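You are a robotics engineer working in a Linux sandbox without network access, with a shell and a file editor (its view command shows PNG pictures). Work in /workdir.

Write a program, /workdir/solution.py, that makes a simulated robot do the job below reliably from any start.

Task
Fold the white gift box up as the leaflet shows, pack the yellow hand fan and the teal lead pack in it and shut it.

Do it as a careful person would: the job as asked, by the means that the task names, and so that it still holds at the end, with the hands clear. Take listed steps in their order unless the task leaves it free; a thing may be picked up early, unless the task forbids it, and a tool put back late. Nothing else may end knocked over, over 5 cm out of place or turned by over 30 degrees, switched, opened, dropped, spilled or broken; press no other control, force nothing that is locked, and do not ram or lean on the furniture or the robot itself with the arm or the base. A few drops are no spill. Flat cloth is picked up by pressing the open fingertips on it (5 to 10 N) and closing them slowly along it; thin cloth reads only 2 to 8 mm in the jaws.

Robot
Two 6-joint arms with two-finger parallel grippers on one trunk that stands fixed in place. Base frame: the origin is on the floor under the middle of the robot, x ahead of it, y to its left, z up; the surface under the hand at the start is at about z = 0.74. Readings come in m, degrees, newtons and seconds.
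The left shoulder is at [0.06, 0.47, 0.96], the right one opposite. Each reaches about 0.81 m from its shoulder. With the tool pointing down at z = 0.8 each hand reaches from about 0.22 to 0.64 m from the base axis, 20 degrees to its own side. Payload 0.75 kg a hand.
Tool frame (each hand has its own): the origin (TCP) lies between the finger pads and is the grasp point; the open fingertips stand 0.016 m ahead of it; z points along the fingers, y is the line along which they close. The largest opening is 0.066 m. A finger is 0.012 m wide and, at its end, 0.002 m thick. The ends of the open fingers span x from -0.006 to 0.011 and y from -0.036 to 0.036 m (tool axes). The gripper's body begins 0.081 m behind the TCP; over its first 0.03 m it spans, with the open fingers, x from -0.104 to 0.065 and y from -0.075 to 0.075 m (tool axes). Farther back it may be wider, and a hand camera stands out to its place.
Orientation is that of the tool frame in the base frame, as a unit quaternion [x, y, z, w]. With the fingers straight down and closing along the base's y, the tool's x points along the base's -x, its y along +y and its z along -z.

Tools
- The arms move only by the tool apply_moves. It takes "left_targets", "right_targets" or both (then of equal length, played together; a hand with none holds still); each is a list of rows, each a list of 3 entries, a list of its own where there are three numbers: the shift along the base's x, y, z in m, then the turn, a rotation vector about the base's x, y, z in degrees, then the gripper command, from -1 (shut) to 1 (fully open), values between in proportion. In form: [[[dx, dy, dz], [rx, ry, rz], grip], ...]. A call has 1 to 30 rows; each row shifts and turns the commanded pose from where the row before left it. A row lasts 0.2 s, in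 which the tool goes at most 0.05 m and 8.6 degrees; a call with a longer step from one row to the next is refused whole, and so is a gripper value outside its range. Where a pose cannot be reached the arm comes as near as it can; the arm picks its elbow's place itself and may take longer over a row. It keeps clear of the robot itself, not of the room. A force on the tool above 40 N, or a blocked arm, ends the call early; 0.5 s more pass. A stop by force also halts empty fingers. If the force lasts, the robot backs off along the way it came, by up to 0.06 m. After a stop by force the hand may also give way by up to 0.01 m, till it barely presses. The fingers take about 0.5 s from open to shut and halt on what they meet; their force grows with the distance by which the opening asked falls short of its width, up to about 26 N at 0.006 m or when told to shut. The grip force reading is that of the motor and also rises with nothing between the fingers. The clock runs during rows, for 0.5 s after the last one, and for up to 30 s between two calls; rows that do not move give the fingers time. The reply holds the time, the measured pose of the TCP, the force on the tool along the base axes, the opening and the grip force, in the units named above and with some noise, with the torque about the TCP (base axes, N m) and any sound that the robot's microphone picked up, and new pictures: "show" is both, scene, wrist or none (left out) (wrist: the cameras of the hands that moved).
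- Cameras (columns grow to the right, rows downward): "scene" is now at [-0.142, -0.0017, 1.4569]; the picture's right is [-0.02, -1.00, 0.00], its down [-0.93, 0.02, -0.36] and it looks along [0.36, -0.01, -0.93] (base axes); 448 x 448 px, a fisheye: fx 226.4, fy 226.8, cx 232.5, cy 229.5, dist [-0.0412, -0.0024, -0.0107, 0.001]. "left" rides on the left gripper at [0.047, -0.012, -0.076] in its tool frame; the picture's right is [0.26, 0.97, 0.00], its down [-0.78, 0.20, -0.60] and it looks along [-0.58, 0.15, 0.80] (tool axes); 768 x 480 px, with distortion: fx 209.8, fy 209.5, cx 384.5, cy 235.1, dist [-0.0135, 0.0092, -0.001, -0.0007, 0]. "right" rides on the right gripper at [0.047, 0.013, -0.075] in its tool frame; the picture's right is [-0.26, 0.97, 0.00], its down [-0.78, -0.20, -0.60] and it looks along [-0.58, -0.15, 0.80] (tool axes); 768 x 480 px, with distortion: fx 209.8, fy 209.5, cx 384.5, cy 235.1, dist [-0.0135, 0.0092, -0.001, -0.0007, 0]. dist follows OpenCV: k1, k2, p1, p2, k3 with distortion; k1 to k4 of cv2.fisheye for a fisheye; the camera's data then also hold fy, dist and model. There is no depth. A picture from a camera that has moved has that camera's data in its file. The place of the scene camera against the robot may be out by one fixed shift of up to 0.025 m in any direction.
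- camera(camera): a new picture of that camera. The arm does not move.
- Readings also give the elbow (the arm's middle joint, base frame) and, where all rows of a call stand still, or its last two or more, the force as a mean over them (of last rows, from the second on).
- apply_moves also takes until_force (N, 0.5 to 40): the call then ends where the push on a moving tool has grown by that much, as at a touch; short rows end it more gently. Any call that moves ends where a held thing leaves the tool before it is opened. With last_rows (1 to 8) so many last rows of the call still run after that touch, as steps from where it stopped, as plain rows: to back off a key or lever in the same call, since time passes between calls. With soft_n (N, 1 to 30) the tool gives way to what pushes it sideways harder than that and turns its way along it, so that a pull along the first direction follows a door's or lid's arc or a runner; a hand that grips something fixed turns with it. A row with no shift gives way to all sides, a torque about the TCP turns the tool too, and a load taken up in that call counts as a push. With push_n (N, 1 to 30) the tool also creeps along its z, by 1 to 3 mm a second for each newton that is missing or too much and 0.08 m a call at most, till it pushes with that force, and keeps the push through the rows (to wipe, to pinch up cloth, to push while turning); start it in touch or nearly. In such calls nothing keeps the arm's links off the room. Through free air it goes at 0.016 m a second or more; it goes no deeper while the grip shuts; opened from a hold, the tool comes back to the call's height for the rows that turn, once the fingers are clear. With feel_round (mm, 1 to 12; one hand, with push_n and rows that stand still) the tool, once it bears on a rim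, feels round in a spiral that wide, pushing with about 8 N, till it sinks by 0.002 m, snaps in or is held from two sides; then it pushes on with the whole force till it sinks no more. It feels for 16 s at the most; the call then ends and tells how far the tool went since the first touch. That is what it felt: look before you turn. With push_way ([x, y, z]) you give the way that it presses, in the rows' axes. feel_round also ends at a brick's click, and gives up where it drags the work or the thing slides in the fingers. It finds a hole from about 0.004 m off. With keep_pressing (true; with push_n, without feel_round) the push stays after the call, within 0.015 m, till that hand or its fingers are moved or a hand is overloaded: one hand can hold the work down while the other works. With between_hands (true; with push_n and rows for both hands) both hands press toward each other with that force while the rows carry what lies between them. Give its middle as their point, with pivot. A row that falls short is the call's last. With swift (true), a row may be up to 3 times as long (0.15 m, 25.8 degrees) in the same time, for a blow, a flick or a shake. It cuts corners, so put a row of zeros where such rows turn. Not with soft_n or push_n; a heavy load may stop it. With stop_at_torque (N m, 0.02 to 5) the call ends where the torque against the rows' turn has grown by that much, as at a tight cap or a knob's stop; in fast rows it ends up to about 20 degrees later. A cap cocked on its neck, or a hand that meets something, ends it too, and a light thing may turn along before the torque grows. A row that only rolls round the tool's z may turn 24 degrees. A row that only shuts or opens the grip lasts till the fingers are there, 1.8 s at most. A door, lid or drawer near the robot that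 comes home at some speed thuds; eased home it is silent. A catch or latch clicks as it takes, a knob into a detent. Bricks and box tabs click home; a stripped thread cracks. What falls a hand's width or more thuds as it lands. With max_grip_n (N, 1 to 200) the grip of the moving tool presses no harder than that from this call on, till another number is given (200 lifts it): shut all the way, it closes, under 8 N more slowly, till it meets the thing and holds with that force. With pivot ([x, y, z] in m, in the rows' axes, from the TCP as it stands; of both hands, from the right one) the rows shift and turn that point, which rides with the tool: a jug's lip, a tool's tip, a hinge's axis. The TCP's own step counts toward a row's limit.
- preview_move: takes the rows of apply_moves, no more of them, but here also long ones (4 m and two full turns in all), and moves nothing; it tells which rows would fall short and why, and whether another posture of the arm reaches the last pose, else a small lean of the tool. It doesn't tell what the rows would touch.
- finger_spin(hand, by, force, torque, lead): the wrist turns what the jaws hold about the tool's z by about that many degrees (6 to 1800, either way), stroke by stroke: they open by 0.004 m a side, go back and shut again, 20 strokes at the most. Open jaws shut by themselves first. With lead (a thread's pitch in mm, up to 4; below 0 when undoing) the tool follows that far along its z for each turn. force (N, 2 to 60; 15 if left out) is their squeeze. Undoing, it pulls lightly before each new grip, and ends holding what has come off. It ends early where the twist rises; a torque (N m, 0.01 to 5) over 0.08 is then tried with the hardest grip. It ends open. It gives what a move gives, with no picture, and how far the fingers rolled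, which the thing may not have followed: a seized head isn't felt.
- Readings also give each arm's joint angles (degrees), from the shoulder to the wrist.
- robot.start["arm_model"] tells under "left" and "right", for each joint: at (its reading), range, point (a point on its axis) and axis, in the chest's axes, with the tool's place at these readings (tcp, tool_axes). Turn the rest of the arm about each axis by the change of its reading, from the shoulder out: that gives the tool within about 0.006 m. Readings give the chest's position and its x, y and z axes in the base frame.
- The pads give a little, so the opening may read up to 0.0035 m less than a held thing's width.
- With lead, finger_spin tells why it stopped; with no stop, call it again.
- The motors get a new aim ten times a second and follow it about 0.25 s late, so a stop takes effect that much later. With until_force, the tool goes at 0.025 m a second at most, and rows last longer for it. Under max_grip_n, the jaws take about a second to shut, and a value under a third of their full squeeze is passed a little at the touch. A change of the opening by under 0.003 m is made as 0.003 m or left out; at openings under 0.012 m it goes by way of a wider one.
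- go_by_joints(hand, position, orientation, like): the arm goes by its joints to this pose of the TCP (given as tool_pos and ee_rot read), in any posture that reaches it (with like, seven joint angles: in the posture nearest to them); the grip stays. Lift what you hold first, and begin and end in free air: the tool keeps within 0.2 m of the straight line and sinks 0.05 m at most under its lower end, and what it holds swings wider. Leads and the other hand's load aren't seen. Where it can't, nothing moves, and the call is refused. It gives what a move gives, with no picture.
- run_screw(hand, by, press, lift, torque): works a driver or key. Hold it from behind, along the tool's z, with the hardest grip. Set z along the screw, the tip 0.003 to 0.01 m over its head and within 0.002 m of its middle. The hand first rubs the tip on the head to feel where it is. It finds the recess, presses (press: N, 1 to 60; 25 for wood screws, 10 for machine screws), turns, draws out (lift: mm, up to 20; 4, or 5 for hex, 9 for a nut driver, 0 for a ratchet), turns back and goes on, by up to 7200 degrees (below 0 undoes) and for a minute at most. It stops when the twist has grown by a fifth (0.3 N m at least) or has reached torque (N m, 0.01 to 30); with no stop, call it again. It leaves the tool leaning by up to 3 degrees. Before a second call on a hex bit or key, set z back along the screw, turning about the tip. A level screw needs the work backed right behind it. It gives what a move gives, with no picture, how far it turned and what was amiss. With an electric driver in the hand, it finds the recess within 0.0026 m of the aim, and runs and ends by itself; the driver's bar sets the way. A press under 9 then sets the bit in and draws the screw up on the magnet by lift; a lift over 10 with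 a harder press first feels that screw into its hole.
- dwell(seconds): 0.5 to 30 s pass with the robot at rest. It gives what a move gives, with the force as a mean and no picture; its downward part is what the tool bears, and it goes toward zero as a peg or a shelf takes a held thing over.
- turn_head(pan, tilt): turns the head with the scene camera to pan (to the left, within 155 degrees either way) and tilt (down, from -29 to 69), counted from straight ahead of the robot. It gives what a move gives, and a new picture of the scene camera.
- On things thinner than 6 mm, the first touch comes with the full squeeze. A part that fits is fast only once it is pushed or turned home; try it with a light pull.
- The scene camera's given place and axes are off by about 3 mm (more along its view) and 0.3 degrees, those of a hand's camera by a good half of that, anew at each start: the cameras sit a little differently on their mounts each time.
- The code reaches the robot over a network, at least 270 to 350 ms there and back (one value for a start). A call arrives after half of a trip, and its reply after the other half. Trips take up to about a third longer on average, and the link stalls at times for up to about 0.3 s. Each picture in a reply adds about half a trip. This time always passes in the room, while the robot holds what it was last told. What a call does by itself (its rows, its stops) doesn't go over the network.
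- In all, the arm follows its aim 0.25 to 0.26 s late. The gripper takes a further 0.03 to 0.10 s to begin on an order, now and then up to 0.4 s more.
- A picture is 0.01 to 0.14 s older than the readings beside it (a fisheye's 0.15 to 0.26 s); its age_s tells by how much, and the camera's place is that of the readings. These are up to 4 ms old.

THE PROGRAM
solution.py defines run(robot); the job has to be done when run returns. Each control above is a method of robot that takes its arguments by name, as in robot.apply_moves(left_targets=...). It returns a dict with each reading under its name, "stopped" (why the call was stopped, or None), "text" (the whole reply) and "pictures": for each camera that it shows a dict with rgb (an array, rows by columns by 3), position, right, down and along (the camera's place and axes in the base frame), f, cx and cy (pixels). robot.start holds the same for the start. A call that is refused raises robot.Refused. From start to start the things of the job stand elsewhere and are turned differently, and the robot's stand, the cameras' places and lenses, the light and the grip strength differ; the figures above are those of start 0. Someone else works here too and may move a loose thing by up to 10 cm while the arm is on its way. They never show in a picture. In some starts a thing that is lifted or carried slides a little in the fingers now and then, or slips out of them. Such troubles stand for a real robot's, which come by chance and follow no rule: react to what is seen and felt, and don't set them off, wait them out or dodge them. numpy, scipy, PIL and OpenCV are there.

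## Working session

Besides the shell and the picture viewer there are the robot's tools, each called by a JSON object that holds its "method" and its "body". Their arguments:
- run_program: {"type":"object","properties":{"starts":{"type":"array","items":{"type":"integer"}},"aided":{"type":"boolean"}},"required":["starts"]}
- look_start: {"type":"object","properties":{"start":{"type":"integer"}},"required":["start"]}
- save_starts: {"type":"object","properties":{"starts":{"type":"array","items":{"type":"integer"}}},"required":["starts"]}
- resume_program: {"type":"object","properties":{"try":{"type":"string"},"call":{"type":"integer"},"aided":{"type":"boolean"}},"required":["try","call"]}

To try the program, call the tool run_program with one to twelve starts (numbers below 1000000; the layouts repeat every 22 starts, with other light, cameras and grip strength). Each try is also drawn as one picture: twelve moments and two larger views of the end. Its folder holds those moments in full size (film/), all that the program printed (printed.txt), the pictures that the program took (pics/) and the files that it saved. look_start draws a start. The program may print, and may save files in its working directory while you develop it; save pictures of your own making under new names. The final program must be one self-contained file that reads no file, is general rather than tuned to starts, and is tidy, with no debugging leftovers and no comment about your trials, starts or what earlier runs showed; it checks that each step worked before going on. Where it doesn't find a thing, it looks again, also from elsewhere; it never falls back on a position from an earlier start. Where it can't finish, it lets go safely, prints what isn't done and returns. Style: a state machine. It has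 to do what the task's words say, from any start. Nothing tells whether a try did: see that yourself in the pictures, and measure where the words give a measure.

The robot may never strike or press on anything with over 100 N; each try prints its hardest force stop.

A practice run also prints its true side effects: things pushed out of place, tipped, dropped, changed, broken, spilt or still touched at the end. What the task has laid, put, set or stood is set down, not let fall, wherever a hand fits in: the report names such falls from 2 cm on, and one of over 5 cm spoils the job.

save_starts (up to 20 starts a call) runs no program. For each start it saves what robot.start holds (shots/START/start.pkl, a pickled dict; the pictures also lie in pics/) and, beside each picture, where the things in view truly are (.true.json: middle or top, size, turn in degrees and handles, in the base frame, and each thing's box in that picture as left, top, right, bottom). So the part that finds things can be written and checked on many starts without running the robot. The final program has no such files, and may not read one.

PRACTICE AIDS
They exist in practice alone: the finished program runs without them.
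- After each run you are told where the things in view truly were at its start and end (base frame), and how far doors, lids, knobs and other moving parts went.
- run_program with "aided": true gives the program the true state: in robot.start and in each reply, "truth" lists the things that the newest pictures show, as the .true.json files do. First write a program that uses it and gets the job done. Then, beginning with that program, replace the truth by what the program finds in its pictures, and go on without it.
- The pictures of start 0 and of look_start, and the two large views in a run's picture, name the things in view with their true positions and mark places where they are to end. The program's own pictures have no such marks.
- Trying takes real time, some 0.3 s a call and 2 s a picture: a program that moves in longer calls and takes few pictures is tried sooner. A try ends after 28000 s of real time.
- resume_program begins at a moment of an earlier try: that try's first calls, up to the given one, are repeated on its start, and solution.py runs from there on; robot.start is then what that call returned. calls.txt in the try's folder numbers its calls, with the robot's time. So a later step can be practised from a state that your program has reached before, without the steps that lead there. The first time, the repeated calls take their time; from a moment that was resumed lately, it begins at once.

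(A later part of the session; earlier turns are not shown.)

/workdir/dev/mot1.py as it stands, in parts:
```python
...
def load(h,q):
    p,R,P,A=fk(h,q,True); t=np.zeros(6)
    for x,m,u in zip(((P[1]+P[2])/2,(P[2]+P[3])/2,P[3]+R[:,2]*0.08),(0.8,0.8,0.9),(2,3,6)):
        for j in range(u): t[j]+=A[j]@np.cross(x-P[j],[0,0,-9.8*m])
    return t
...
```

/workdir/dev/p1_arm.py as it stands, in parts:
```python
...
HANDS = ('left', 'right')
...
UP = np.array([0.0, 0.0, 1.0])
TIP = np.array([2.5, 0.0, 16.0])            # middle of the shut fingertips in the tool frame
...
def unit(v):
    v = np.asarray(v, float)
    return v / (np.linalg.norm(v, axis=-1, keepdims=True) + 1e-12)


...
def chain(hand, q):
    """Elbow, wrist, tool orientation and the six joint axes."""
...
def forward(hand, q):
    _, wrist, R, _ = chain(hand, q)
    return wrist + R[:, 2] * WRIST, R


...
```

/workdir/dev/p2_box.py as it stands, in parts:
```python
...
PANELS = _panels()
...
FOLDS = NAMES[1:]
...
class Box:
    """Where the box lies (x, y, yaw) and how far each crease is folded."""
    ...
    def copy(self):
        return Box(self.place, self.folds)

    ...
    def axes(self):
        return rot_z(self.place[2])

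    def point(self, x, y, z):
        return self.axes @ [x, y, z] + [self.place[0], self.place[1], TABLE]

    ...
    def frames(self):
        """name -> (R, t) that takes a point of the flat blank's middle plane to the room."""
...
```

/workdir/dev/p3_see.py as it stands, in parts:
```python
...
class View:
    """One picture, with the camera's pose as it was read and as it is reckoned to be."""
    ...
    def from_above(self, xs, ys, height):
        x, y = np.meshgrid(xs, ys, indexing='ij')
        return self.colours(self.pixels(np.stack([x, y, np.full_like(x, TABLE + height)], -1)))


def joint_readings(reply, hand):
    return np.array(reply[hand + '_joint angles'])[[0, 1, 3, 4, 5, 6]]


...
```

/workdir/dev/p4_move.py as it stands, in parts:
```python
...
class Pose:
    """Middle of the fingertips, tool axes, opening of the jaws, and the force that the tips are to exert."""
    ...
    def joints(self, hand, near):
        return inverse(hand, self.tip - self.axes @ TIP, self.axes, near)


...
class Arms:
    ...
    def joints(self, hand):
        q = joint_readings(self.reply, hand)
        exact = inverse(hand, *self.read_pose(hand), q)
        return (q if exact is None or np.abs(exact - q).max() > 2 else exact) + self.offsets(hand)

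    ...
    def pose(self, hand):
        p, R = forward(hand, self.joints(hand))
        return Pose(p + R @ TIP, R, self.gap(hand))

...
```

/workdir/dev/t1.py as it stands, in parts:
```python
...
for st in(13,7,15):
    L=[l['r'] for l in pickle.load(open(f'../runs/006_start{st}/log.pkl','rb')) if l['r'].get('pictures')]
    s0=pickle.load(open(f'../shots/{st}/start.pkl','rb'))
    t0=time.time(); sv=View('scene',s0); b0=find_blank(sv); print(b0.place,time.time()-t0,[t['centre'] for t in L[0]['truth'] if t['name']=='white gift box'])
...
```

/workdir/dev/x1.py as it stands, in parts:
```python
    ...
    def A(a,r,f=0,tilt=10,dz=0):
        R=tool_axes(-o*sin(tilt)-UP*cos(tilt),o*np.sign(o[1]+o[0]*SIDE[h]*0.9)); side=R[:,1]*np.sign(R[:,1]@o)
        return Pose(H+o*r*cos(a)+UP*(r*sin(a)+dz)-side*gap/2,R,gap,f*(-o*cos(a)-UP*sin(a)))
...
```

{"method": "run_program", "body": {"starts": [2,18,6], "aided": true}}

```text
start 2: the program ran to its end; ended at 106 s after 34 calls; force stops 0; side effects: gift box is still touched; picture: runs/013_start2/film.png
truly, at the start (base frame, m): white gift box middle [0.312, 0.018, 0.741], turned -86.0 degrees; yellow hand fan middle [0.448, 0.446, 0.774], turned -15.0 degrees; white gift box inside top [0.316, 0.018, 0.742], turned -86.0 degrees; teal lead pack middle [0.44, -0.285, 0.751], turned -155.0 degrees; white gift box left back ear middle [0.393, 0.163, 0.741], turned to 0.0 degrees (shut 90.0, open 0.0); white gift box left lid wing middle [0.484, 0.167, 0.741], turned to 0.0 degrees (shut 90.0, open 0.0); white gift box left inner wall middle [0.298, 0.253, 0.741], turned to 0.0 degrees (shut 90.0, open 0.0); white gift box right outer wall middle [0.322, -0.138, 0.741], turned to -0.0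 degrees (shut 90.0, open 0.0); white gift box right back ear middle [0.41, -0.116, 0.741], turned to 0.0 degrees (shut 90.0, open 0.0); white gift box left wall top middle [0.3, 0.214, 0.741], turned to 0.0 degrees (shut 90.0, open 0.0); white gift box back wall middle [0.403, 0.024, 0.741], turned to -0.0 degrees (shut 90.0, open 0.0); white gift box right wall top middle [0.324, -0.177, 0.741], turned to 0.0 degrees (shut 90.0, open 0.0); white gift box left outer wall middle [0.303, 0.174, 0.741], turned to -0.0 degrees (shut 90.0, open 0.0); white gift box right front ear middle [0.232, -0.127, 0.741], turned to -0.0 degrees (shut 90.0, open 0.0); white gift box front wall middle [0.222, 0.013, 0.741], turned to -0.0 degrees (shut 90.0, open 0.0); white gift box right inner wall middle [0.327, -0.216, 0.741], turned to 0.0 degrees (shut 90.0, open 0.0)
truly, at the end (base frame, m): white gift box middle [0.313, 0.017, 0.741], turned -87.0 degrees; yellow hand fan middle [0.448, 0.446, 0.774], turned -15.0 degrees; white gift box inside top [0.317, 0.017, 0.742], turned -87.0 degrees; teal lead pack middle [0.44, -0.285, 0.751], turned -155.0 degrees; white gift box left back ear middle [0.395, 0.143, 0.764], turned to 75.6 degrees (shut 90.0, open 0.0); white gift box back wall middle [0.404, 0.022, 0.741], turned to 0.0 degrees (shut 90.0, open 0.0); white gift box front wall middle [0.222, 0.012, 0.741], turned to 0.2 degrees (shut 90.0, open 0.0); white gift box right outer wall middle [0.321, -0.139, 0.741], turned to 0.0 degrees (shut 90.0, open 0.0); white gift box right back ear middle [0.409, -0.118, 0.741], turned to 0.0 degrees (shut 90.0, open 0.0); white gift box right front ear middle [0.231, -0.128, 0.741], turned to 0.0 degrees (shut 90.0, open 0.0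); white gift box left lid wing middle [0.486, 0.165, 0.741], turned to 0.0 degrees (shut 90.0, open 0.0); white gift box left outer wall middle [0.304, 0.172, 0.741], turned to 0.0 degrees (shut 90.0, open 0.0); white gift box right wall top middle [0.323, -0.179, 0.741], turned to -0.0 degrees (shut 90.0, open 0.0); white gift box left wall top middle [0.302, 0.212, 0.741], turned to -0.0 degrees (shut 90.0, open 0.0); white gift box lid middle [0.493, 0.027, 0.741], turned to -0.0 degrees (shut 90.0, open 0.0); white gift box left front ear middle [0.216, 0.151, 0.741], turned to 0.1 degrees (shut 90.0, open 0.0)
truly, parts that move: white gift box left back ear turns from 90 (shut) to 0 (open) degrees: 0 at the start, 0 to 145.4 on the way, 75.6 at the end; white gift box left lid wing turns from 90 (shut) to 0 (open) degrees: 0 at the start, 0 to 0 on the way, 0 at the end; white gift box left inner wall turns from 90 (shut) to 0 (open) degrees: 0 at the start, 0 to 0 on the way, -0 at the end; white gift box right outer wall turns from 90 (shut) to 0 (open) degrees: -0 at the start, -0 to -0 on the way, 0 at the end; white gift box right back ear turns from 90 (shut) to 0 (open) degrees: 0 at the start, 0 to 0 on the way, 0 at the end; white gift box left wall top turns from 90 (shut) to 0 (open) degrees: 0 at the start, 0 to 0 on the way, -0 at the end; white gift box back wall turns from 90 (shut) to 0 (open) degrees: -0 at the start, -0 to -0 on the way, 0 at the end; white gift box right wall top turns from 90 (shut) to 0 (open) degrees: 0 at the start, 0 to 0 on the way, -0 at the end
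      T  (312, 18, 4.0, 0) 
box [316.4  15.8   3.2] 1763 {'left': array([ 0.3,  0.2, -0.2, -0.1, -1.5, -0.5,  0.3, -1.2, -2.9, -0.2,  0.2, -0. ]), 'scene': array([  2. ,  -9.4, -10.4,  -0. ,  -0. ,  -0.2]), 'right': array([ 0.1,  0.6, -0.5, -2.1,  0.7, -1. , -3.4, -1.1,  0.4, -0. ,  0. ,  0.1])}
#8 hold r t 23.4 p [ -0.3 -28.9   9.9] e [-0.3  1.1  0.4] felt [ 0.4  0.5 -1.3] F [2 3 2] w0.0
#9 hold r t 25.2 p [ -0.9 -29.6   1.8] e [-0.9  0.4  0.3] felt [-0.1 -0.3 -9.1] F [ 3  6 16] w0.0
#10 app l t 28.9 p [ 88.4 135.3  17.1] e [ 0.4 -0.2  1.4] felt [-0.2  0.3  1.9] F [ 1 -1  3] w66.0
#11 land l t 31.0 p [ 87.5 136.    5.4] e [-0.5  0.5 -0.4] felt [-0.3  0.4 -5.5] F [ 0 -1 12] w65.8
#12 preload l t 32.6 p [ 86.  131.5   5.5] e [-2.  -0.   0.1] felt [ 0.8 -4.8 -8.9] F [-2 19 11] w66.0
#13 rise4 l t 33.9 p [ 86.3 130.8   6.1] e [-1.7 -0.5 -2.6] felt [ 0.1 -4.1 -5.5] F [ 6 12 -4] w66.0
      T rise4 (312, 18, 3.0, 0) 
#14 rise10 l t 35.4 p [ 82.2 130.2   7.9] e [-5.8 -0.6 -5.8] felt [ 1.  -4.5 -8. ] F [ 1 14 -4] w66.0
      T rise10 (312, 17, 3.0, 0) lbe=2
#15 rise20 l t 37.2 p [ 82.1 128.4  15.8] e [-5.9 -0.2 -6. ] felt [ 0.3 -3.8 -9.5] F [-2 16 -5] w66.0
      T rise20 (313, 17, 3.0, 0) lbe=11
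#16 rise30 l t 39.1 p [ 82.4 125.1  26.5] e [-5.6 -0.  -2.8] felt [-0.1 -3.  -8.3] F [-2 13 -1] w66.0
      T rise30 (313, 17, 3.0, 0) lbe=23
#17 rise45 l t 41.3 p [ 82.4 113.9  42.2] e [-5.6 -3.6  2.9] felt [ 1.1 -3.  -6.3] F [-3 10  3] w66.0
      T rise45 (313, 17, 3.0, 0) lbe=45
#18 release l t 44.0 p [ 87.2 133.3  56.7] e [-0.8 -1.8 -0.3] felt [0.3 0.2 1.9] F [ 6 -6 -4] w66.0
      T release (313, 17, 3.0, 0) lbe=19
#19 wait l t 48.0 p [ 86.6 134.   57.1] e [-1.4 -1.1  0.1] felt [ 0.5 -0.1  0.8] F [ 6 -5 -4] w66.0
#20 under l t 50.7 p [ 87.4 132.8  18.6] e [-0.6  1.3 -0.6] felt [-0.5  0.4  0.3] F [-6  4  3] w66.0
      T to60 (313, 17, 3.0, 0) lbe=52
      T back (313, 17, 3.0, 0) lbe=24
      T to75 (313, 17, 3.0, 0) lbe=68
      T back (313, 17, 3.0, 0) lbe=33
      T to90 (313, 17, 3.0, 0) lbe=85
      T back (313, 17, 3.0, 0) lbe=43
      T to105 (313, 17, 3.0, 0) lbe=105
      T back (313, 17, 3.0, 0) lbe=53
      T to120 (313, 17, 3.0, 0) lbe=126
      T back (313, 17, 3.0, 0) lbe=65
      T to135 (313, 17, 3.0, 0) lbe=145
      T back (313, 17, 3.0, 0) lbe=76
real 96.25265884399414

start 18: the program ran to its end; ended at 133 s after 33 calls; force stops 0; side effects: gift box is still touched; picture: runs/013_start18/film.png
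truly, at the start (base frame, m): white gift box middle [0.287, -0.013, 0.741], turned -96.0 degrees; yellow hand fan middle [0.45, 0.432, 0.774], turned -149.0 degrees; white gift box inside top [0.291, -0.013, 0.742], turned -96.0 degrees; teal lead pack middle [0.424, -0.341, 0.751], turned 107.0 degrees; white gift box left back ear middle [0.392, 0.116, 0.741], turned to 0.0 degrees (shut 90.0, open 0.0); white gift box left wall top middle [0.31, 0.182, 0.741], turned to 0.0 degrees (shut 90.0, open 0.0); white gift box left inner wall middle [0.314, 0.221, 0.741], turned to 0.0 degrees (shut 90.0, open 0.0); white gift box left outer wall middle [0.305, 0.142, 0.741], turned to -0.0 degrees (shut 90.0, open 0.0); white gift box left lid wing middle [0.483, 0.104, 0.741], turned to 0.0 degrees (shut 90.0, open 0.0); white gift box left front ear middle [0.215, 0.136, 0.741], turned to -0.0 degrees (shut 90.0, open 0.0); white gift box right back ear middle [0.36, -0.162, 0.741], turned to 0.0 degrees (shut 90.0, open 0.0); white gift box right outer wall middle [0.27, -0.168, 0.741], turned to -0.0 degrees (shut 90.0, open 0.0); white gift box back wall middle [0.378, -0.023, 0.741], turned to -0.0 degrees (shut 90.0, open 0.0); white gift box right wall top middle [0.265, -0.207, 0.741], turned to 0.0 degrees (shut 90.0, open 0.0); white gift box right inner wall middle [0.261, -0.246, 0.741], turned to 0.0 degrees (shut 90.0, open 0.0); white gift box right lid wing middle [0.452, -0.171, 0.741], turned to 0.0 degrees (shut 90.0, open 0.0)
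truly, at the end (base frame, m): white gift box middle [0.288, -0.012, 0.741], turned -97.0 degrees; yellow hand fan middle [0.45, 0.432, 0.774], turned -149.0 degrees; white gift box inside top [0.292, -0.012, 0.742], turned -97.0 degrees; teal lead pack middle [0.424, -0.341, 0.751], turned 107.0 degrees; white gift box back wall middle [0.379, -0.022, 0.741], turned to 0.0 degrees (shut 90.0, open 0.0); white gift box front wall middle [0.198, -0.001, 0.741], turned to 0.2 degrees (shut 90.0, open 0.0); white gift box right outer wall middle [0.27, -0.167, 0.741], turned to 0.0 degrees (shut 90.0, open 0.0); white gift box right back ear middle [0.361, -0.161, 0.741], turned to 0.0 degrees (shut 90.0, open 0.0); white gift box right front ear middle [0.183, -0.14, 0.741], turned to 0.0 degrees (shut 90.0, open 0.0); white gift box right wall top middle [0.266, -0.206, 0.741], turned to -0.0 degrees (shut 90.0, open 0.0); white gift box lid middle [0.468, -0.032, 0.741], turned to -0.0 degrees (shut 90.0, open 0.0); white gift box left outer wall middle [0.306, 0.143, 0.741], turned to 0.1 degrees (shut 90.0, open 0.0); white gift box right inner wall middle [0.261, -0.245, 0.741], turned to -0.0 degrees (shut 90.0, open 0.0); white gift box left back ear middle [0.393, 0.117, 0.741], turned to 0.0 degrees (shut 90.0, open 0.0); white gift box left front ear middle [0.215, 0.137, 0.741], turned to -0.0 degrees (shut 90.0, open 0.0); white gift box right lid wing middle [0.452, -0.17, 0.741], turned to 0.0 degrees (shut 90.0, open 0.0)
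truly, parts that move: white gift box left back ear turns from 90 (shut) to 0 (open) degrees: 0 at the start, 0 to 0 on the way, 0 at the end; white gift box left wall top turns from 90 (shut) to 0 (open) degrees: 0 at the start, -1.5 to 8.6 on the way, -1.4 at the end; white gift box left inner wall turns from 90 (shut) to 0 (open) degrees: 0 at the start, 0 to 11.6 on the way, 2.5 at the end; white gift box left outer wall turns from 90 (shut) to 0 (open) degrees: -0 at the start, -0 to 2.6 on the way, 0.1 at the end; white gift box left lid wing turns from 90 (shut) to 0 (open) degrees: 0 at the start, 0 to 0 on the way, 0 at the end; white gift box left front ear turns from 90 (shut) to 0 (open) degrees: -0 at the start, -0 to -0 on the way, -0 at the end; white gift box right back ear turns from 90 (shut) to 0 (open) degrees: 0 at the start, 0 to 0 on the way, 0 at the end; white gift box right outer wall turns from 90 (shut) to 0 (open) degrees: -0 at the start, -0 to 0.1 on the way, 0 at the end
      T  (287, -13, -6.0, 0) 
box [289.8 -16.4  -6.3] 1605 {'left': array([-0.2,  0.6, -1.2,  0.8,  1.1,  5.7, -1.4, -2.1,  0.4,  0.1, -0.2,  0. ]), 'scene': array([  1.8, -12.7,  -9. ,  -0.1,   0. ,   0.1]), 'right': array([ 0.8,  0.2,  0. , -2.7, -0.5, -0.2,  0.3, -0.7, -2.4,  0.2,  0.1,  0. ])}
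#8 hold r t 22.8 p [ -1.2 -30.7  11.9] e [-1.2 -0.7  2.4] felt [ 0.  -0.3 -0.1] F [1 2 3] w0.0
#9 hold r t 24.6 p [ -1.2 -34.3   2.9] e [-1.2 -4.3  1.4] felt [ 0.3  1.  -5.7] F [ 1 -5 25] w0.0
#10 app l t 27.9 p [  1.7 243.3  16.3] e [1.7 0.3 0.6] felt [-0.  -0.5 -3.3] F [ 0 -1  2] w65.9
      T app (288, -13, -6.0, 0) 
#11 land l t 29.9 p [ -0.7 244.7   5.2] e [-0.7  1.7 -0.6] felt [-0.6  0.3 -4.2] F [ 0  2 10] w65.6
#12 preload l t 31.5 p [ -1.1 240.2   5.2] e [-1.1  1.2  0. ] felt [ -0.1  -4.4 -11.2] F [-5 19 18] w65.9
#13 rise4 l t 33.5 p [ -1.8 238.9  12.6] e [-1.8  0.3 -3.2] felt [ 0.  -4.1 -4.9] F [ 4 15 -6] w66.2
      T rise4 (288, -13, -6.0, 0) lo=3
#14 rise10 l t 36.1 p [ -1.6 234.7  32.3] e [-1.6 -2.   0.6] felt [-0.8 -2.8 -4.7] F [ 1 14 -2] w65.9
      T rise10 (288, -13, -6.0, 0) li=12 lt=9
#15 rise20 l t 39.8 p [ -7.5 218.   57.6] e [ -7.5 -11.7   0. ] felt [-0.9  0.9  3.4] F [ 0  1 -5] w65.9
      T rise20 (288, -13, -6.0, 0) li=2 lt=-2
#16 rise30 l t 43.4 p [ -8.5 207.7  81.5] e [ -8.5 -10.7  -0.3] felt [-1.3  1.5  5.8] F [ 0  1 -5] w65.9
#17 rise45 l t 48.4 p [ -8.9 185.3 112.5] e [-8.9 -8.8 -1. ] felt [-0.5  1.   4.5] F [ 0  1 -5] w65.9
#18 release l t 51.0 p [ -2.2 212.4 130.9] e [-2.2  0.7 -0.4] felt [-0.7  1.2  5.3] F [ 6 -5 -2] w65.9
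#19 wait l t 55.0 p [ -2.8 213.2 131. ] e [-2.8  1.4 -0.2] felt [-0.8  1.2  5.4] F [ 4 -4 -2] w65.9
#20 under l t 60.6 p [ -2.4 243.3  16.1] e [-2.4  1.8 -0.3] felt [-0.8  0.4  0.2] F [-5  3  3] w65.9
      T to60 (288, -12, -6.0, 0) li=2 lt=-2
      T to90 (288, -12, -6.0, 0) li=2 lt=-1
  !! None ['left hand out of reach, approached as far as the arm can: row 28 (row 28: the arm would meet the other arm; short by 0.006 m and 0.0 degrees)']
      T wait (288, -12, -7.0, 0) li=2 lt=-1
real 112.46494197845459

start 6: the program ran to its end; ended at 90 s after 30 calls; force stops 0; side effects: gift box is still touched; picture: runs/013_start6/film.png
truly, at the start (base frame, m): white gift box middle [0.259, 0.034, 0.741], turned -104.0 degrees; yellow hand fan middle [0.428, 0.422, 0.774], turned 74.0 degrees; white gift box inside top [0.263, 0.033, 0.742], turned -104.0 degrees; teal lead pack middle [0.42, -0.283, 0.751], turned 80.0 degrees; white gift box left back ear middle [0.379, 0.149, 0.741], turned to 0.0 degrees (shut 90.0, open 0.0); white gift box right back ear middle [0.313, -0.123, 0.741], turned to 0.0 degrees (shut 90.0, open 0.0); white gift box back wall middle [0.348, 0.012, 0.741], turned to -0.0 degrees (shut 90.0, open 0.0); white gift box right lid wing middle [0.402, -0.143, 0.741], turned to 0.0 degrees (shut 90.0, open 0.0); white gift box left lid wing middle [0.468, 0.126, 0.741], turned to 0.0 degrees (shut 90.0, open 0.0); white gift box left wall top middle [0.305, 0.224, 0.741], turned to 0.0 degrees (shut 90.0, open 0.0); white gift box lid middle [0.435, -0.009, 0.741], turned to -0.0 degrees (shut 90.0, open 0.0); white gift box left inner wall middle [0.315, 0.262, 0.741], turned to 0.0 degrees (shut 90.0, open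 0.0); white gift box left outer wall middle [0.296, 0.186, 0.741], turned to -0.0 degrees (shut 90.0, open 0.0); white gift box right outer wall middle [0.222, -0.118, 0.741], turned to -0.0 degrees (shut 90.0, open 0.0); white gift box right wall top middle [0.213, -0.156, 0.741], turned to 0.0 degrees (shut 90.0, open 0.0); white gift box tuck flap middle [0.519, -0.029, 0.741], turned to -0.0 degrees (shut 90.0, open 0.0)
truly, at the end (base frame, m): white gift box middle [0.258, 0.031, 0.741], turned -105.0 degrees; yellow hand fan middle [0.428, 0.422, 0.774], turned 74.0 degrees; white gift box inside top [0.262, 0.03, 0.742], turned -105.0 degrees; teal lead pack middle [0.42, -0.283, 0.751], turned 80.0 degrees; white gift box left lid wing middle [0.47, 0.116, 0.742], turned to 2.2 degrees (shut 90.0, open 0.0); white gift box back wall middle [0.346, 0.007, 0.741], turned to 0.0 degrees (shut 90.0, open 0.0); white gift box front wall middle [0.171, 0.055, 0.741], turned to 0.2 degrees (shut 90.0, open 0.0); white gift box right outer wall middle [0.217, -0.119, 0.741], turned to 0.2 degrees (shut 90.0, open 0.0); white gift box left back ear middle [0.382, 0.142, 0.741], turned to 0.1 degrees (shut 90.0, open 0.0); white gift box right back ear middle [0.307, -0.127, 0.741], turned to 0.1 degrees (shut 90.0, open 0.0); white gift box right front ear middle [0.135, -0.08, 0.741], turned to 0.1 degrees (shut 90.0, open 0.0); white gift box lid middle [0.433, -0.017, 0.741], turned to -0.0 degrees (shut 90.0, open 0.0); white gift box right wall top middle [0.206, -0.158, 0.741], turned to -0.0 degrees (shut 90.0, open 0.0); white gift box tuck flap middle [0.516, -0.04, 0.741], turned to 0.0 degrees (shut 90.0, open 0.0); white gift box left outer wall middle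 [0.3, 0.182, 0.741], turned to 0.0 degrees (shut 90.0, open 0.0); white gift box left front ear middle [0.21, 0.19, 0.741], turned to 0.0 degrees (shut 90.0, open 0.0)
truly, parts that move: white gift box left back ear turns from 90 (shut) to 0 (open) degrees: 0 at the start, 0 to 0.1 on the way, 0.1 at the end; white gift box right back ear turns from 90 (shut) to 0 (open) degrees: 0 at the start, 0 to 0.1 on the way, 0.1 at the end; white gift box back wall turns from 90 (shut) to 0 (open) degrees: -0 at the start, -0 to -0 on the way, 0 at the end; white gift box right lid wing turns from 90 (shut) to 0 (open) degrees: 0 at the start, 0 to 0 on the way, 0 at the end; white gift box left lid wing turns from 90 (shut) to 0 (open) degrees: 0 at the start, 0 to 14.9 on the way, 2.2 at the end; white gift box left wall top turns from 90 (shut) to 0 (open) degrees: 0 at the start, 0 to 0 on the way, -0 at the end; white gift box lid turns from 90 (shut) to 0 (open) degrees: -0 at the start, -0 to -0 on the way, -0 at the end; white gift box left inner wall turns from 90 (shut) to 0 (open) degrees: 0 at the start, 0 to 0 on the way, -0 at the end
1. , -0.2,  0. , -0.1,  0. ])}
#8 hold r t 24.0 p [  0.5 -27.6  12.5] e [0.5 2.4 3. ] felt [  0.5   3.8 -11.7] F [0 3 2] w0.0
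#9 hold r t 25.9 p [ -0.2 -29.7   0.8] e [-0.2  0.3 -0.7] felt [-0.3 -1.6 -7. ] F [ 2  8 17] w0.0
#10 app l t 29.2 p [191.1 148.   15.8] e [1.1 1.  0. ] felt [ 0.3 -0.3 -0.6] F [ 2 -2  2] w66.0
#11 land l t 31.3 p [189.8 148.4   5.4] e [-0.2  1.4 -0.3] felt [-0.7  0.3 -5.3] F [ 5 -3 14] w65.5
#12 preload l t 33.0 p [188.3 142.5   5.9] e [-1.7 -0.5  0.4] felt [-0.8 -3.6 -7.2] F [ 1 15 11] w66.0
      T preload (259, 33, -14.0, 0) 
#13 rise4 l t 34.5 p [189.7 136.7  13.5] e [-0.3 -6.2  3.5] felt [-0.1 -3.7 -7.7] F [ 5 14 -4] w66.0
      T rise4 (259, 32, -15.0, 0) lw=7
#14 rise10 l t 36.2 p [190.7 133.1  23.4] e [ 0.7 -8.9  6.6] felt [-1.3 -2.8 -5. ] F [ 4 11 -3] w66.0
      T rise10 (258, 31, -15.0, 0) lw=15
#15 rise20 l t 38.3 p [176.8 106.   32.4] e [-13.2 -33.    4.6] felt [-0.4  0.4  2. ] F [ 1  0 -5] w66.0
      T rise20 (258, 31, -15.0, 0) lw=2
#16 rise30 l t 40.4 p [176.4 104.6  40.3] e [-13.6 -29.6   2.2] felt [-1.2  0.7  0.6] F [-2  1 -5] w66.0
#17 rise45 l t 43.1 p [177.9  99.2  52.3] e [-12.1 -24.6   0.5] felt [-0.4  0.6  3.5] F [-1  1 -4] w66.0
#18 release l t 45.7 p [190.4 139.3  72.3] e [ 0.4 -2.2  2.9] felt [-0.7  0.6  2.5] F [11 -6 -3] w66.0
#19 wait l t 50.0 p [190.  139.9  72.6] e [ 0.  -1.6  3.2] felt [-0.8  0.6  2.7] F [ 8 -4 -2] w66.0
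#20 under l t 53.5 p [189.3 147.1  14.6] e [-0.7  1.5 -2. ] felt [ 0.4 -0.4 -0.6] F [-8  3  3] w66.0
Traceback (most recent call last):
  File "solution.py", line 650, in run
    try: body(m)
         ~~~~^^^
  File "solution.py", line 712, in body
    m.which='left wing'; foldtest(m,'left',(190,110),(0,1,0),65.5,(60,75,90,105,120,135))
                         ~~~~~~~~^^^^^^^^^^^^^^^^^^^^^^^^^^^^^^^^^^^^^^^^^^^^^^^^^^^^^^^^
  File "solution.py", line 699, in foldtest
    m.move({h:[B(c) for c in np.arange(last,a,10)[1:]]+[B(a)]},step=8,tag='to%d'%a,rest=1)
    ~~~~~~^^^^^^^^^^^^^^^^^^^^^^^^^^^^^^^^^^^^^^^^^^^^^^^^^^^^^^^^^^^^^^^^^^^^^^^^^^^^^^^^
  File "solution.py", line 639, in move
    ok=Arms.move(s,paths,**k)
  File "solution.py", line 586, in move
    row, q[hand] = self._row(hand, a.toward(b, k / count), q[hand])
                   ~~~~~~~~~^^^^^^^^^^^^^^^^^^^^^^^^^^^^^^^^^^^^^^^
  File "solution.py", line 566, in _row
    raise Trouble(f'the {hand} hand cannot reach {pose.tip.round()}')
<run_path>.Trouble: the left hand cannot reach [456.  14. 776.]

real 78.55240821838379
```

```bash
cd /workdir; cat > dev/t2.py <<'E'
import pickle,sys
for f in('p1_arm','p2_box','p3_see'): exec(open('dev/'+f+'.py').read())
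T=[]
for st in map(int,sys.argv[1:]):
    s0=pickle.load(open(f'shots/{st}/start.pkl','rb')); v=View('scene',s0)
    xs=np.arange(850,50,-3.);ys=np.arange(700,-700,-3.)
    im=np.clip(255*(v.from_above(xs,ys,0)/255)**.7,0,255).astype(np.uint8).copy()
    for x in range(100,850,100): cv2.line(im,(0,int((850-x)/3)),(8,int((850-x)/3)),(255,0,0)); cv2.line(im,(229,int((850-x)/3)),(237,int((850-x)/3)),(255,0,0)); cv2.putText(im,str(x),(10,int((850-x)/3)+4),0,.35,(255,0,0))
    cv2.putText(im,str(st),(430,15),0,.5,(255,255,0)); T.append(im)
cv2.imwrite('v.png',np.vstack([np.hstack(T[i:i+3]) for i in range(0,len(T),3)])[...,::-1])
E
python3 dev/t2.py 2 6 14 0 5 4 11 17 21 20 18 12
```

```text
(no output)
```

View /workdir/v.png

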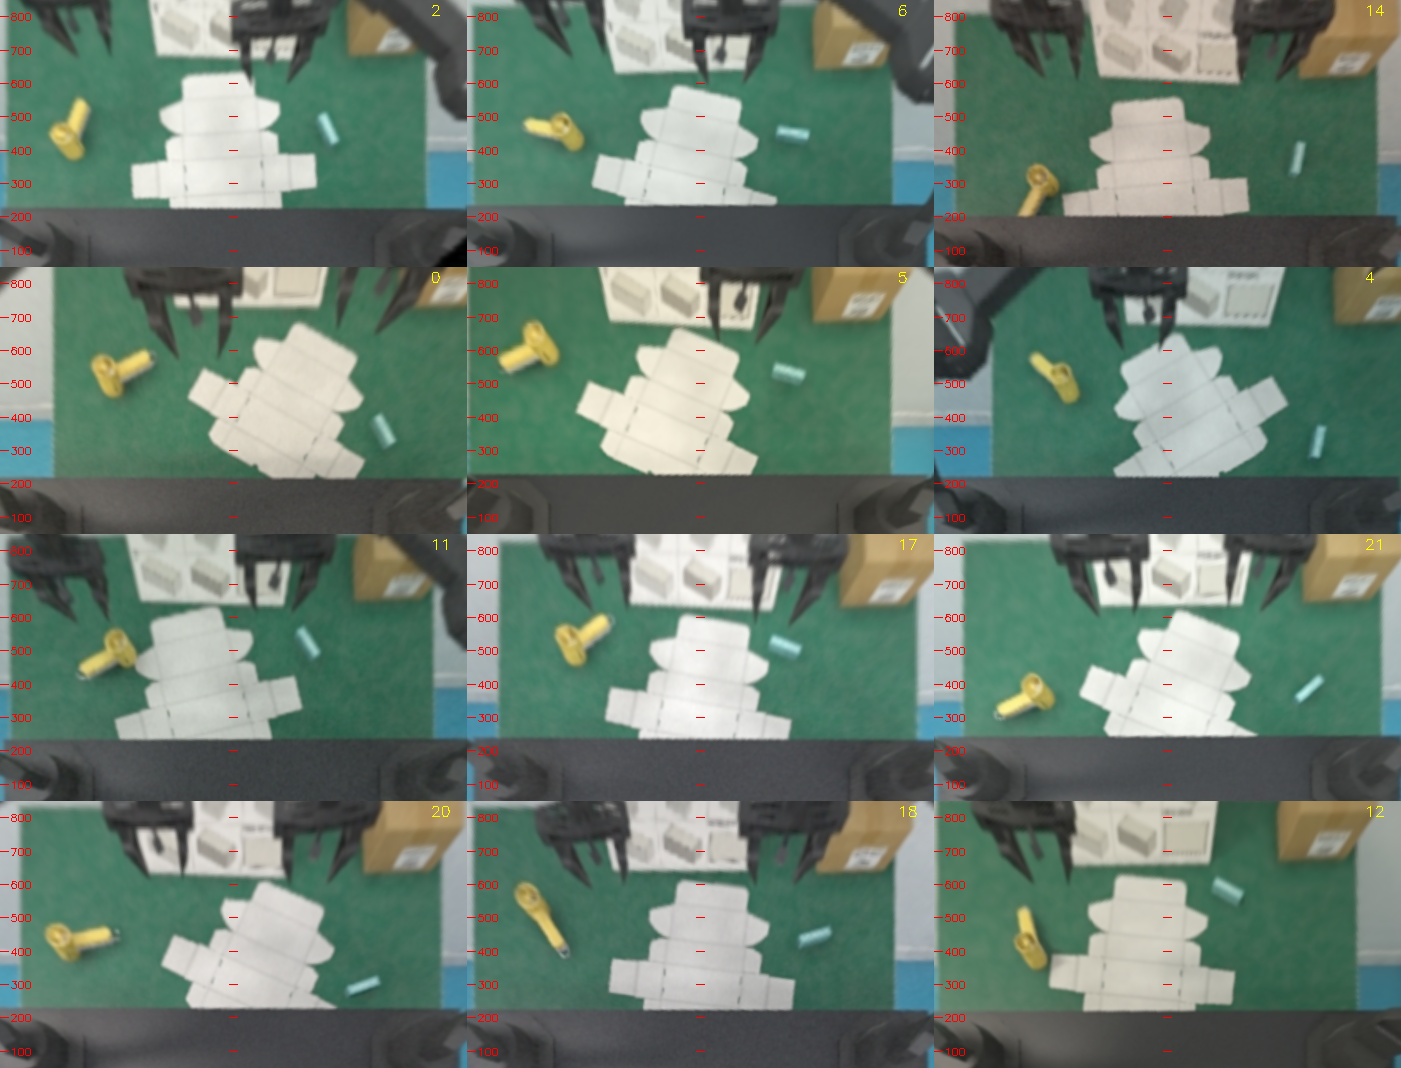

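```bash
cd /workdir
cat > dev/viewer.py <<'E'
import os,pickle,sys
D=os.path.dirname(os.path.abspath(__file__))
if 'Pose' not in globals():
    for f in('p1_arm','p2_box','p3_see','p4_move'): exec(open(f'{D}/{f}.py').read())
from scipy.spatial import ConvexHull
def cub(x,y,z): return np.array([[a,b,c] for a in x for b in y for c in z],float)
def parts(gap):
    P={}
    for s in(1,-1):
        P['f%+d'%s]=np.vstack([cub((-3.5,8.5),(0,2),(16,)),cub((-32,32),(5,26),(-50,)),cub((-25,25),(5,22),(-78,))])*[1,s,1]+[0,s*gap/2,0]
    P['rail']=cub((-33,28),(-75,75),(-78,-101)); P['cam']=cub((28,65),(-25,25),(-72,-95)); P['d405']=cub((-104,-33),(-22,22),(-88,-135)); P['body']=cub((-30,30),(-30,30),(-101,-200))
    return P
def hand_solids(pose,hand=None):
    p=pose.tip-pose.axes@TIP; S={k:v@pose.axes.T+p for k,v in parts(pose.gap).items()}
    if hand:
        q=pose.joints(hand,np.array([50,30,90,0,60,0]))
        if q is not None:
            e,w,R,ax=chain(hand,q); c=cub((-25,25),(-25,25),(-25,25)); S['fore']=np.vstack([c+e,c+w])
    return S
def box_solids(box):
    return {n:np.vstack([np.c_[PANELS[n][3],np.full(len(PANELS[n][3]),z)] for z in(-.75,.75)])@R.T+t for n,(R,t) in box.frames().items()}
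def dist(A,B):
    """GJK-like (Frank-Wolfe) distance between convex point sets; 0 when they overlap"""
    x=A.mean(0)-B.mean(0); S=[]
    from scipy.optimize import nnls
    for i in range(30):
        s=A[np.argmin(A@x)]-B[np.argmax(B@x)]
        if x@x-x@s<1e-2*max(np.linalg.norm(x),1e-3): break
        S.append(s); M=np.array(S).T; w,_=nnls(np.vstack([M,np.full(len(S),1e4)]),np.r_[0,0,0,1e4]); x=M@w/w.sum(); S=[a for a,b in zip(S,w) if b>0]
        if x@x<1e-4: return 0.
    return float(np.linalg.norm(x))
def near(A,B,lim=6):
    out=[]
    for a,P in A.items():
        for b,Q in B.items():
            if ((P.min(0)-Q.max(0)>lim)|(Q.min(0)-P.max(0)>lim)).any(): continue
            d=dist(P,Q)
            if d<lim: out.append((a,b,round(d,1)))
    return out
ROOM={'table':cub((100,800),(-700,700),(700,740)),'plate':cub((-100,180),(-600,600),(810,830))}
def draw(box,poses,eye,centre=None,size=(330,300),scale=0.8,text=''):
    eye=unit(eye); r=unit(np.cross(UP if abs(eye[2])<.99 else [1,0,0],eye)); u=np.cross(eye,r); c=box.point(20,0,80) if centre is None else centre
    im=np.full((size[1],size[0],3),(60,110,60),np.uint8); Z=np.full(im.shape[:2],-1e9)
    S=[(v,(255,255,255) if 'ear' not in n and 'wing' not in n else (200,220,255)) for n,v in box_solids(box).items()]+[(cub((100,180),(-300,300),(810,830)),(60,60,60))]
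    for h,p in poses.items(): S+=[(v,((230,120,90) if h=='left' else (90,120,230)) if k[0]=='f' and k!='fore' else (130,130,140)) for k,v in hand_solids(p,h).items()]
    for v,col in S:
        H=ConvexHull(v,qhull_options='QJ'); q=np.c_[size[0]/2+(v-c)@r*scale,size[1]/2-(v-c)@u*scale,(v-c)@eye]
        for t,e in zip(H.simplices,H.equations):
            if e[:3]@eye<=1e-3: continue
            m=np.zeros(im.shape[:2],np.uint8); cv2.fillConvexPoly(m,np.round(q[t,:2]*8).astype(np.int32),1,shift=3); yy,xx=np.nonzero(m)
            if not len(yy): continue
            try: k=np.linalg.solve(np.c_[q[t,:2],np.ones(3)],q[t,2])
            except Exception: continue
            z=np.clip(k[0]*xx+k[1]*yy+k[2],q[t,2].min(),q[t,2].max()); ok=z>Z[yy,xx]; Z[yy[ok],xx[ok]]=z[ok]
            im[yy[ok],xx[ok]]=np.array(col)*(0.62+0.38*(e[:3]@unit(eye+0.7*u+0.4*r)))
    cv2.putText(im,text,(3,12),0,.4,(255,255,0)); return im
def sheet(ims,cols,name='/workdir/v.png'):
    ims=ims+[np.zeros_like(ims[0])]*(-len(ims)%cols)
    cv2.imwrite(name,np.vstack([np.hstack(ims[i:i+cols]) for i in range(0,len(ims),cols)])[...,::-1])
def logged(l):
    r=l['r']; P={}
    for h in HANDS:
        p,R=forward(h,joint_readings(r,h)+l['error'][h][:6]); P[h]=Pose(p+R@TIP,R,r[h+'_width']*1000)
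    b=Box(np.array(l['tb'][:3],float)+l.get('gauge',0),{n:l['tf'].get(n,0) for n in FOLDS}); return b,P
EYES={'f':[-1,0,0.001],'l':[0,1,0.001],'r':[0,-1,0.001],'t':[0,0,1],'a':[-1,0.8,0.8],'b':[-1,-0.8,0.8],'c':[0.6,1,0.7],'k':[1,0,0.001]}
if __name__=='__main__':
    import glob
    L=pickle.load(open(sorted(glob.glob(f'/workdir/runs/{sys.argv[1]}*'))[-1]+'/log.pkl','rb')); ims=[]
    for a in sys.argv[3:]:
        for i in (range(*map(int,a.split(':'))) if ':' in a else [int(a)]):
            l=[l for k,l in enumerate(L) if l.get('n',k+1)==i][0]; b,P=logged(l)
            ims+=[draw(b,P,b.axes@EYES[e],text='%d %s'%(i,l['tag'])) for e in sys.argv[2]]
    sheet(ims,4 if len(sys.argv[2])!=3 else 3)
E
python3 dev/viewer.py 013_start2 fa 12 17 29 31
```

```text
(no output)
```

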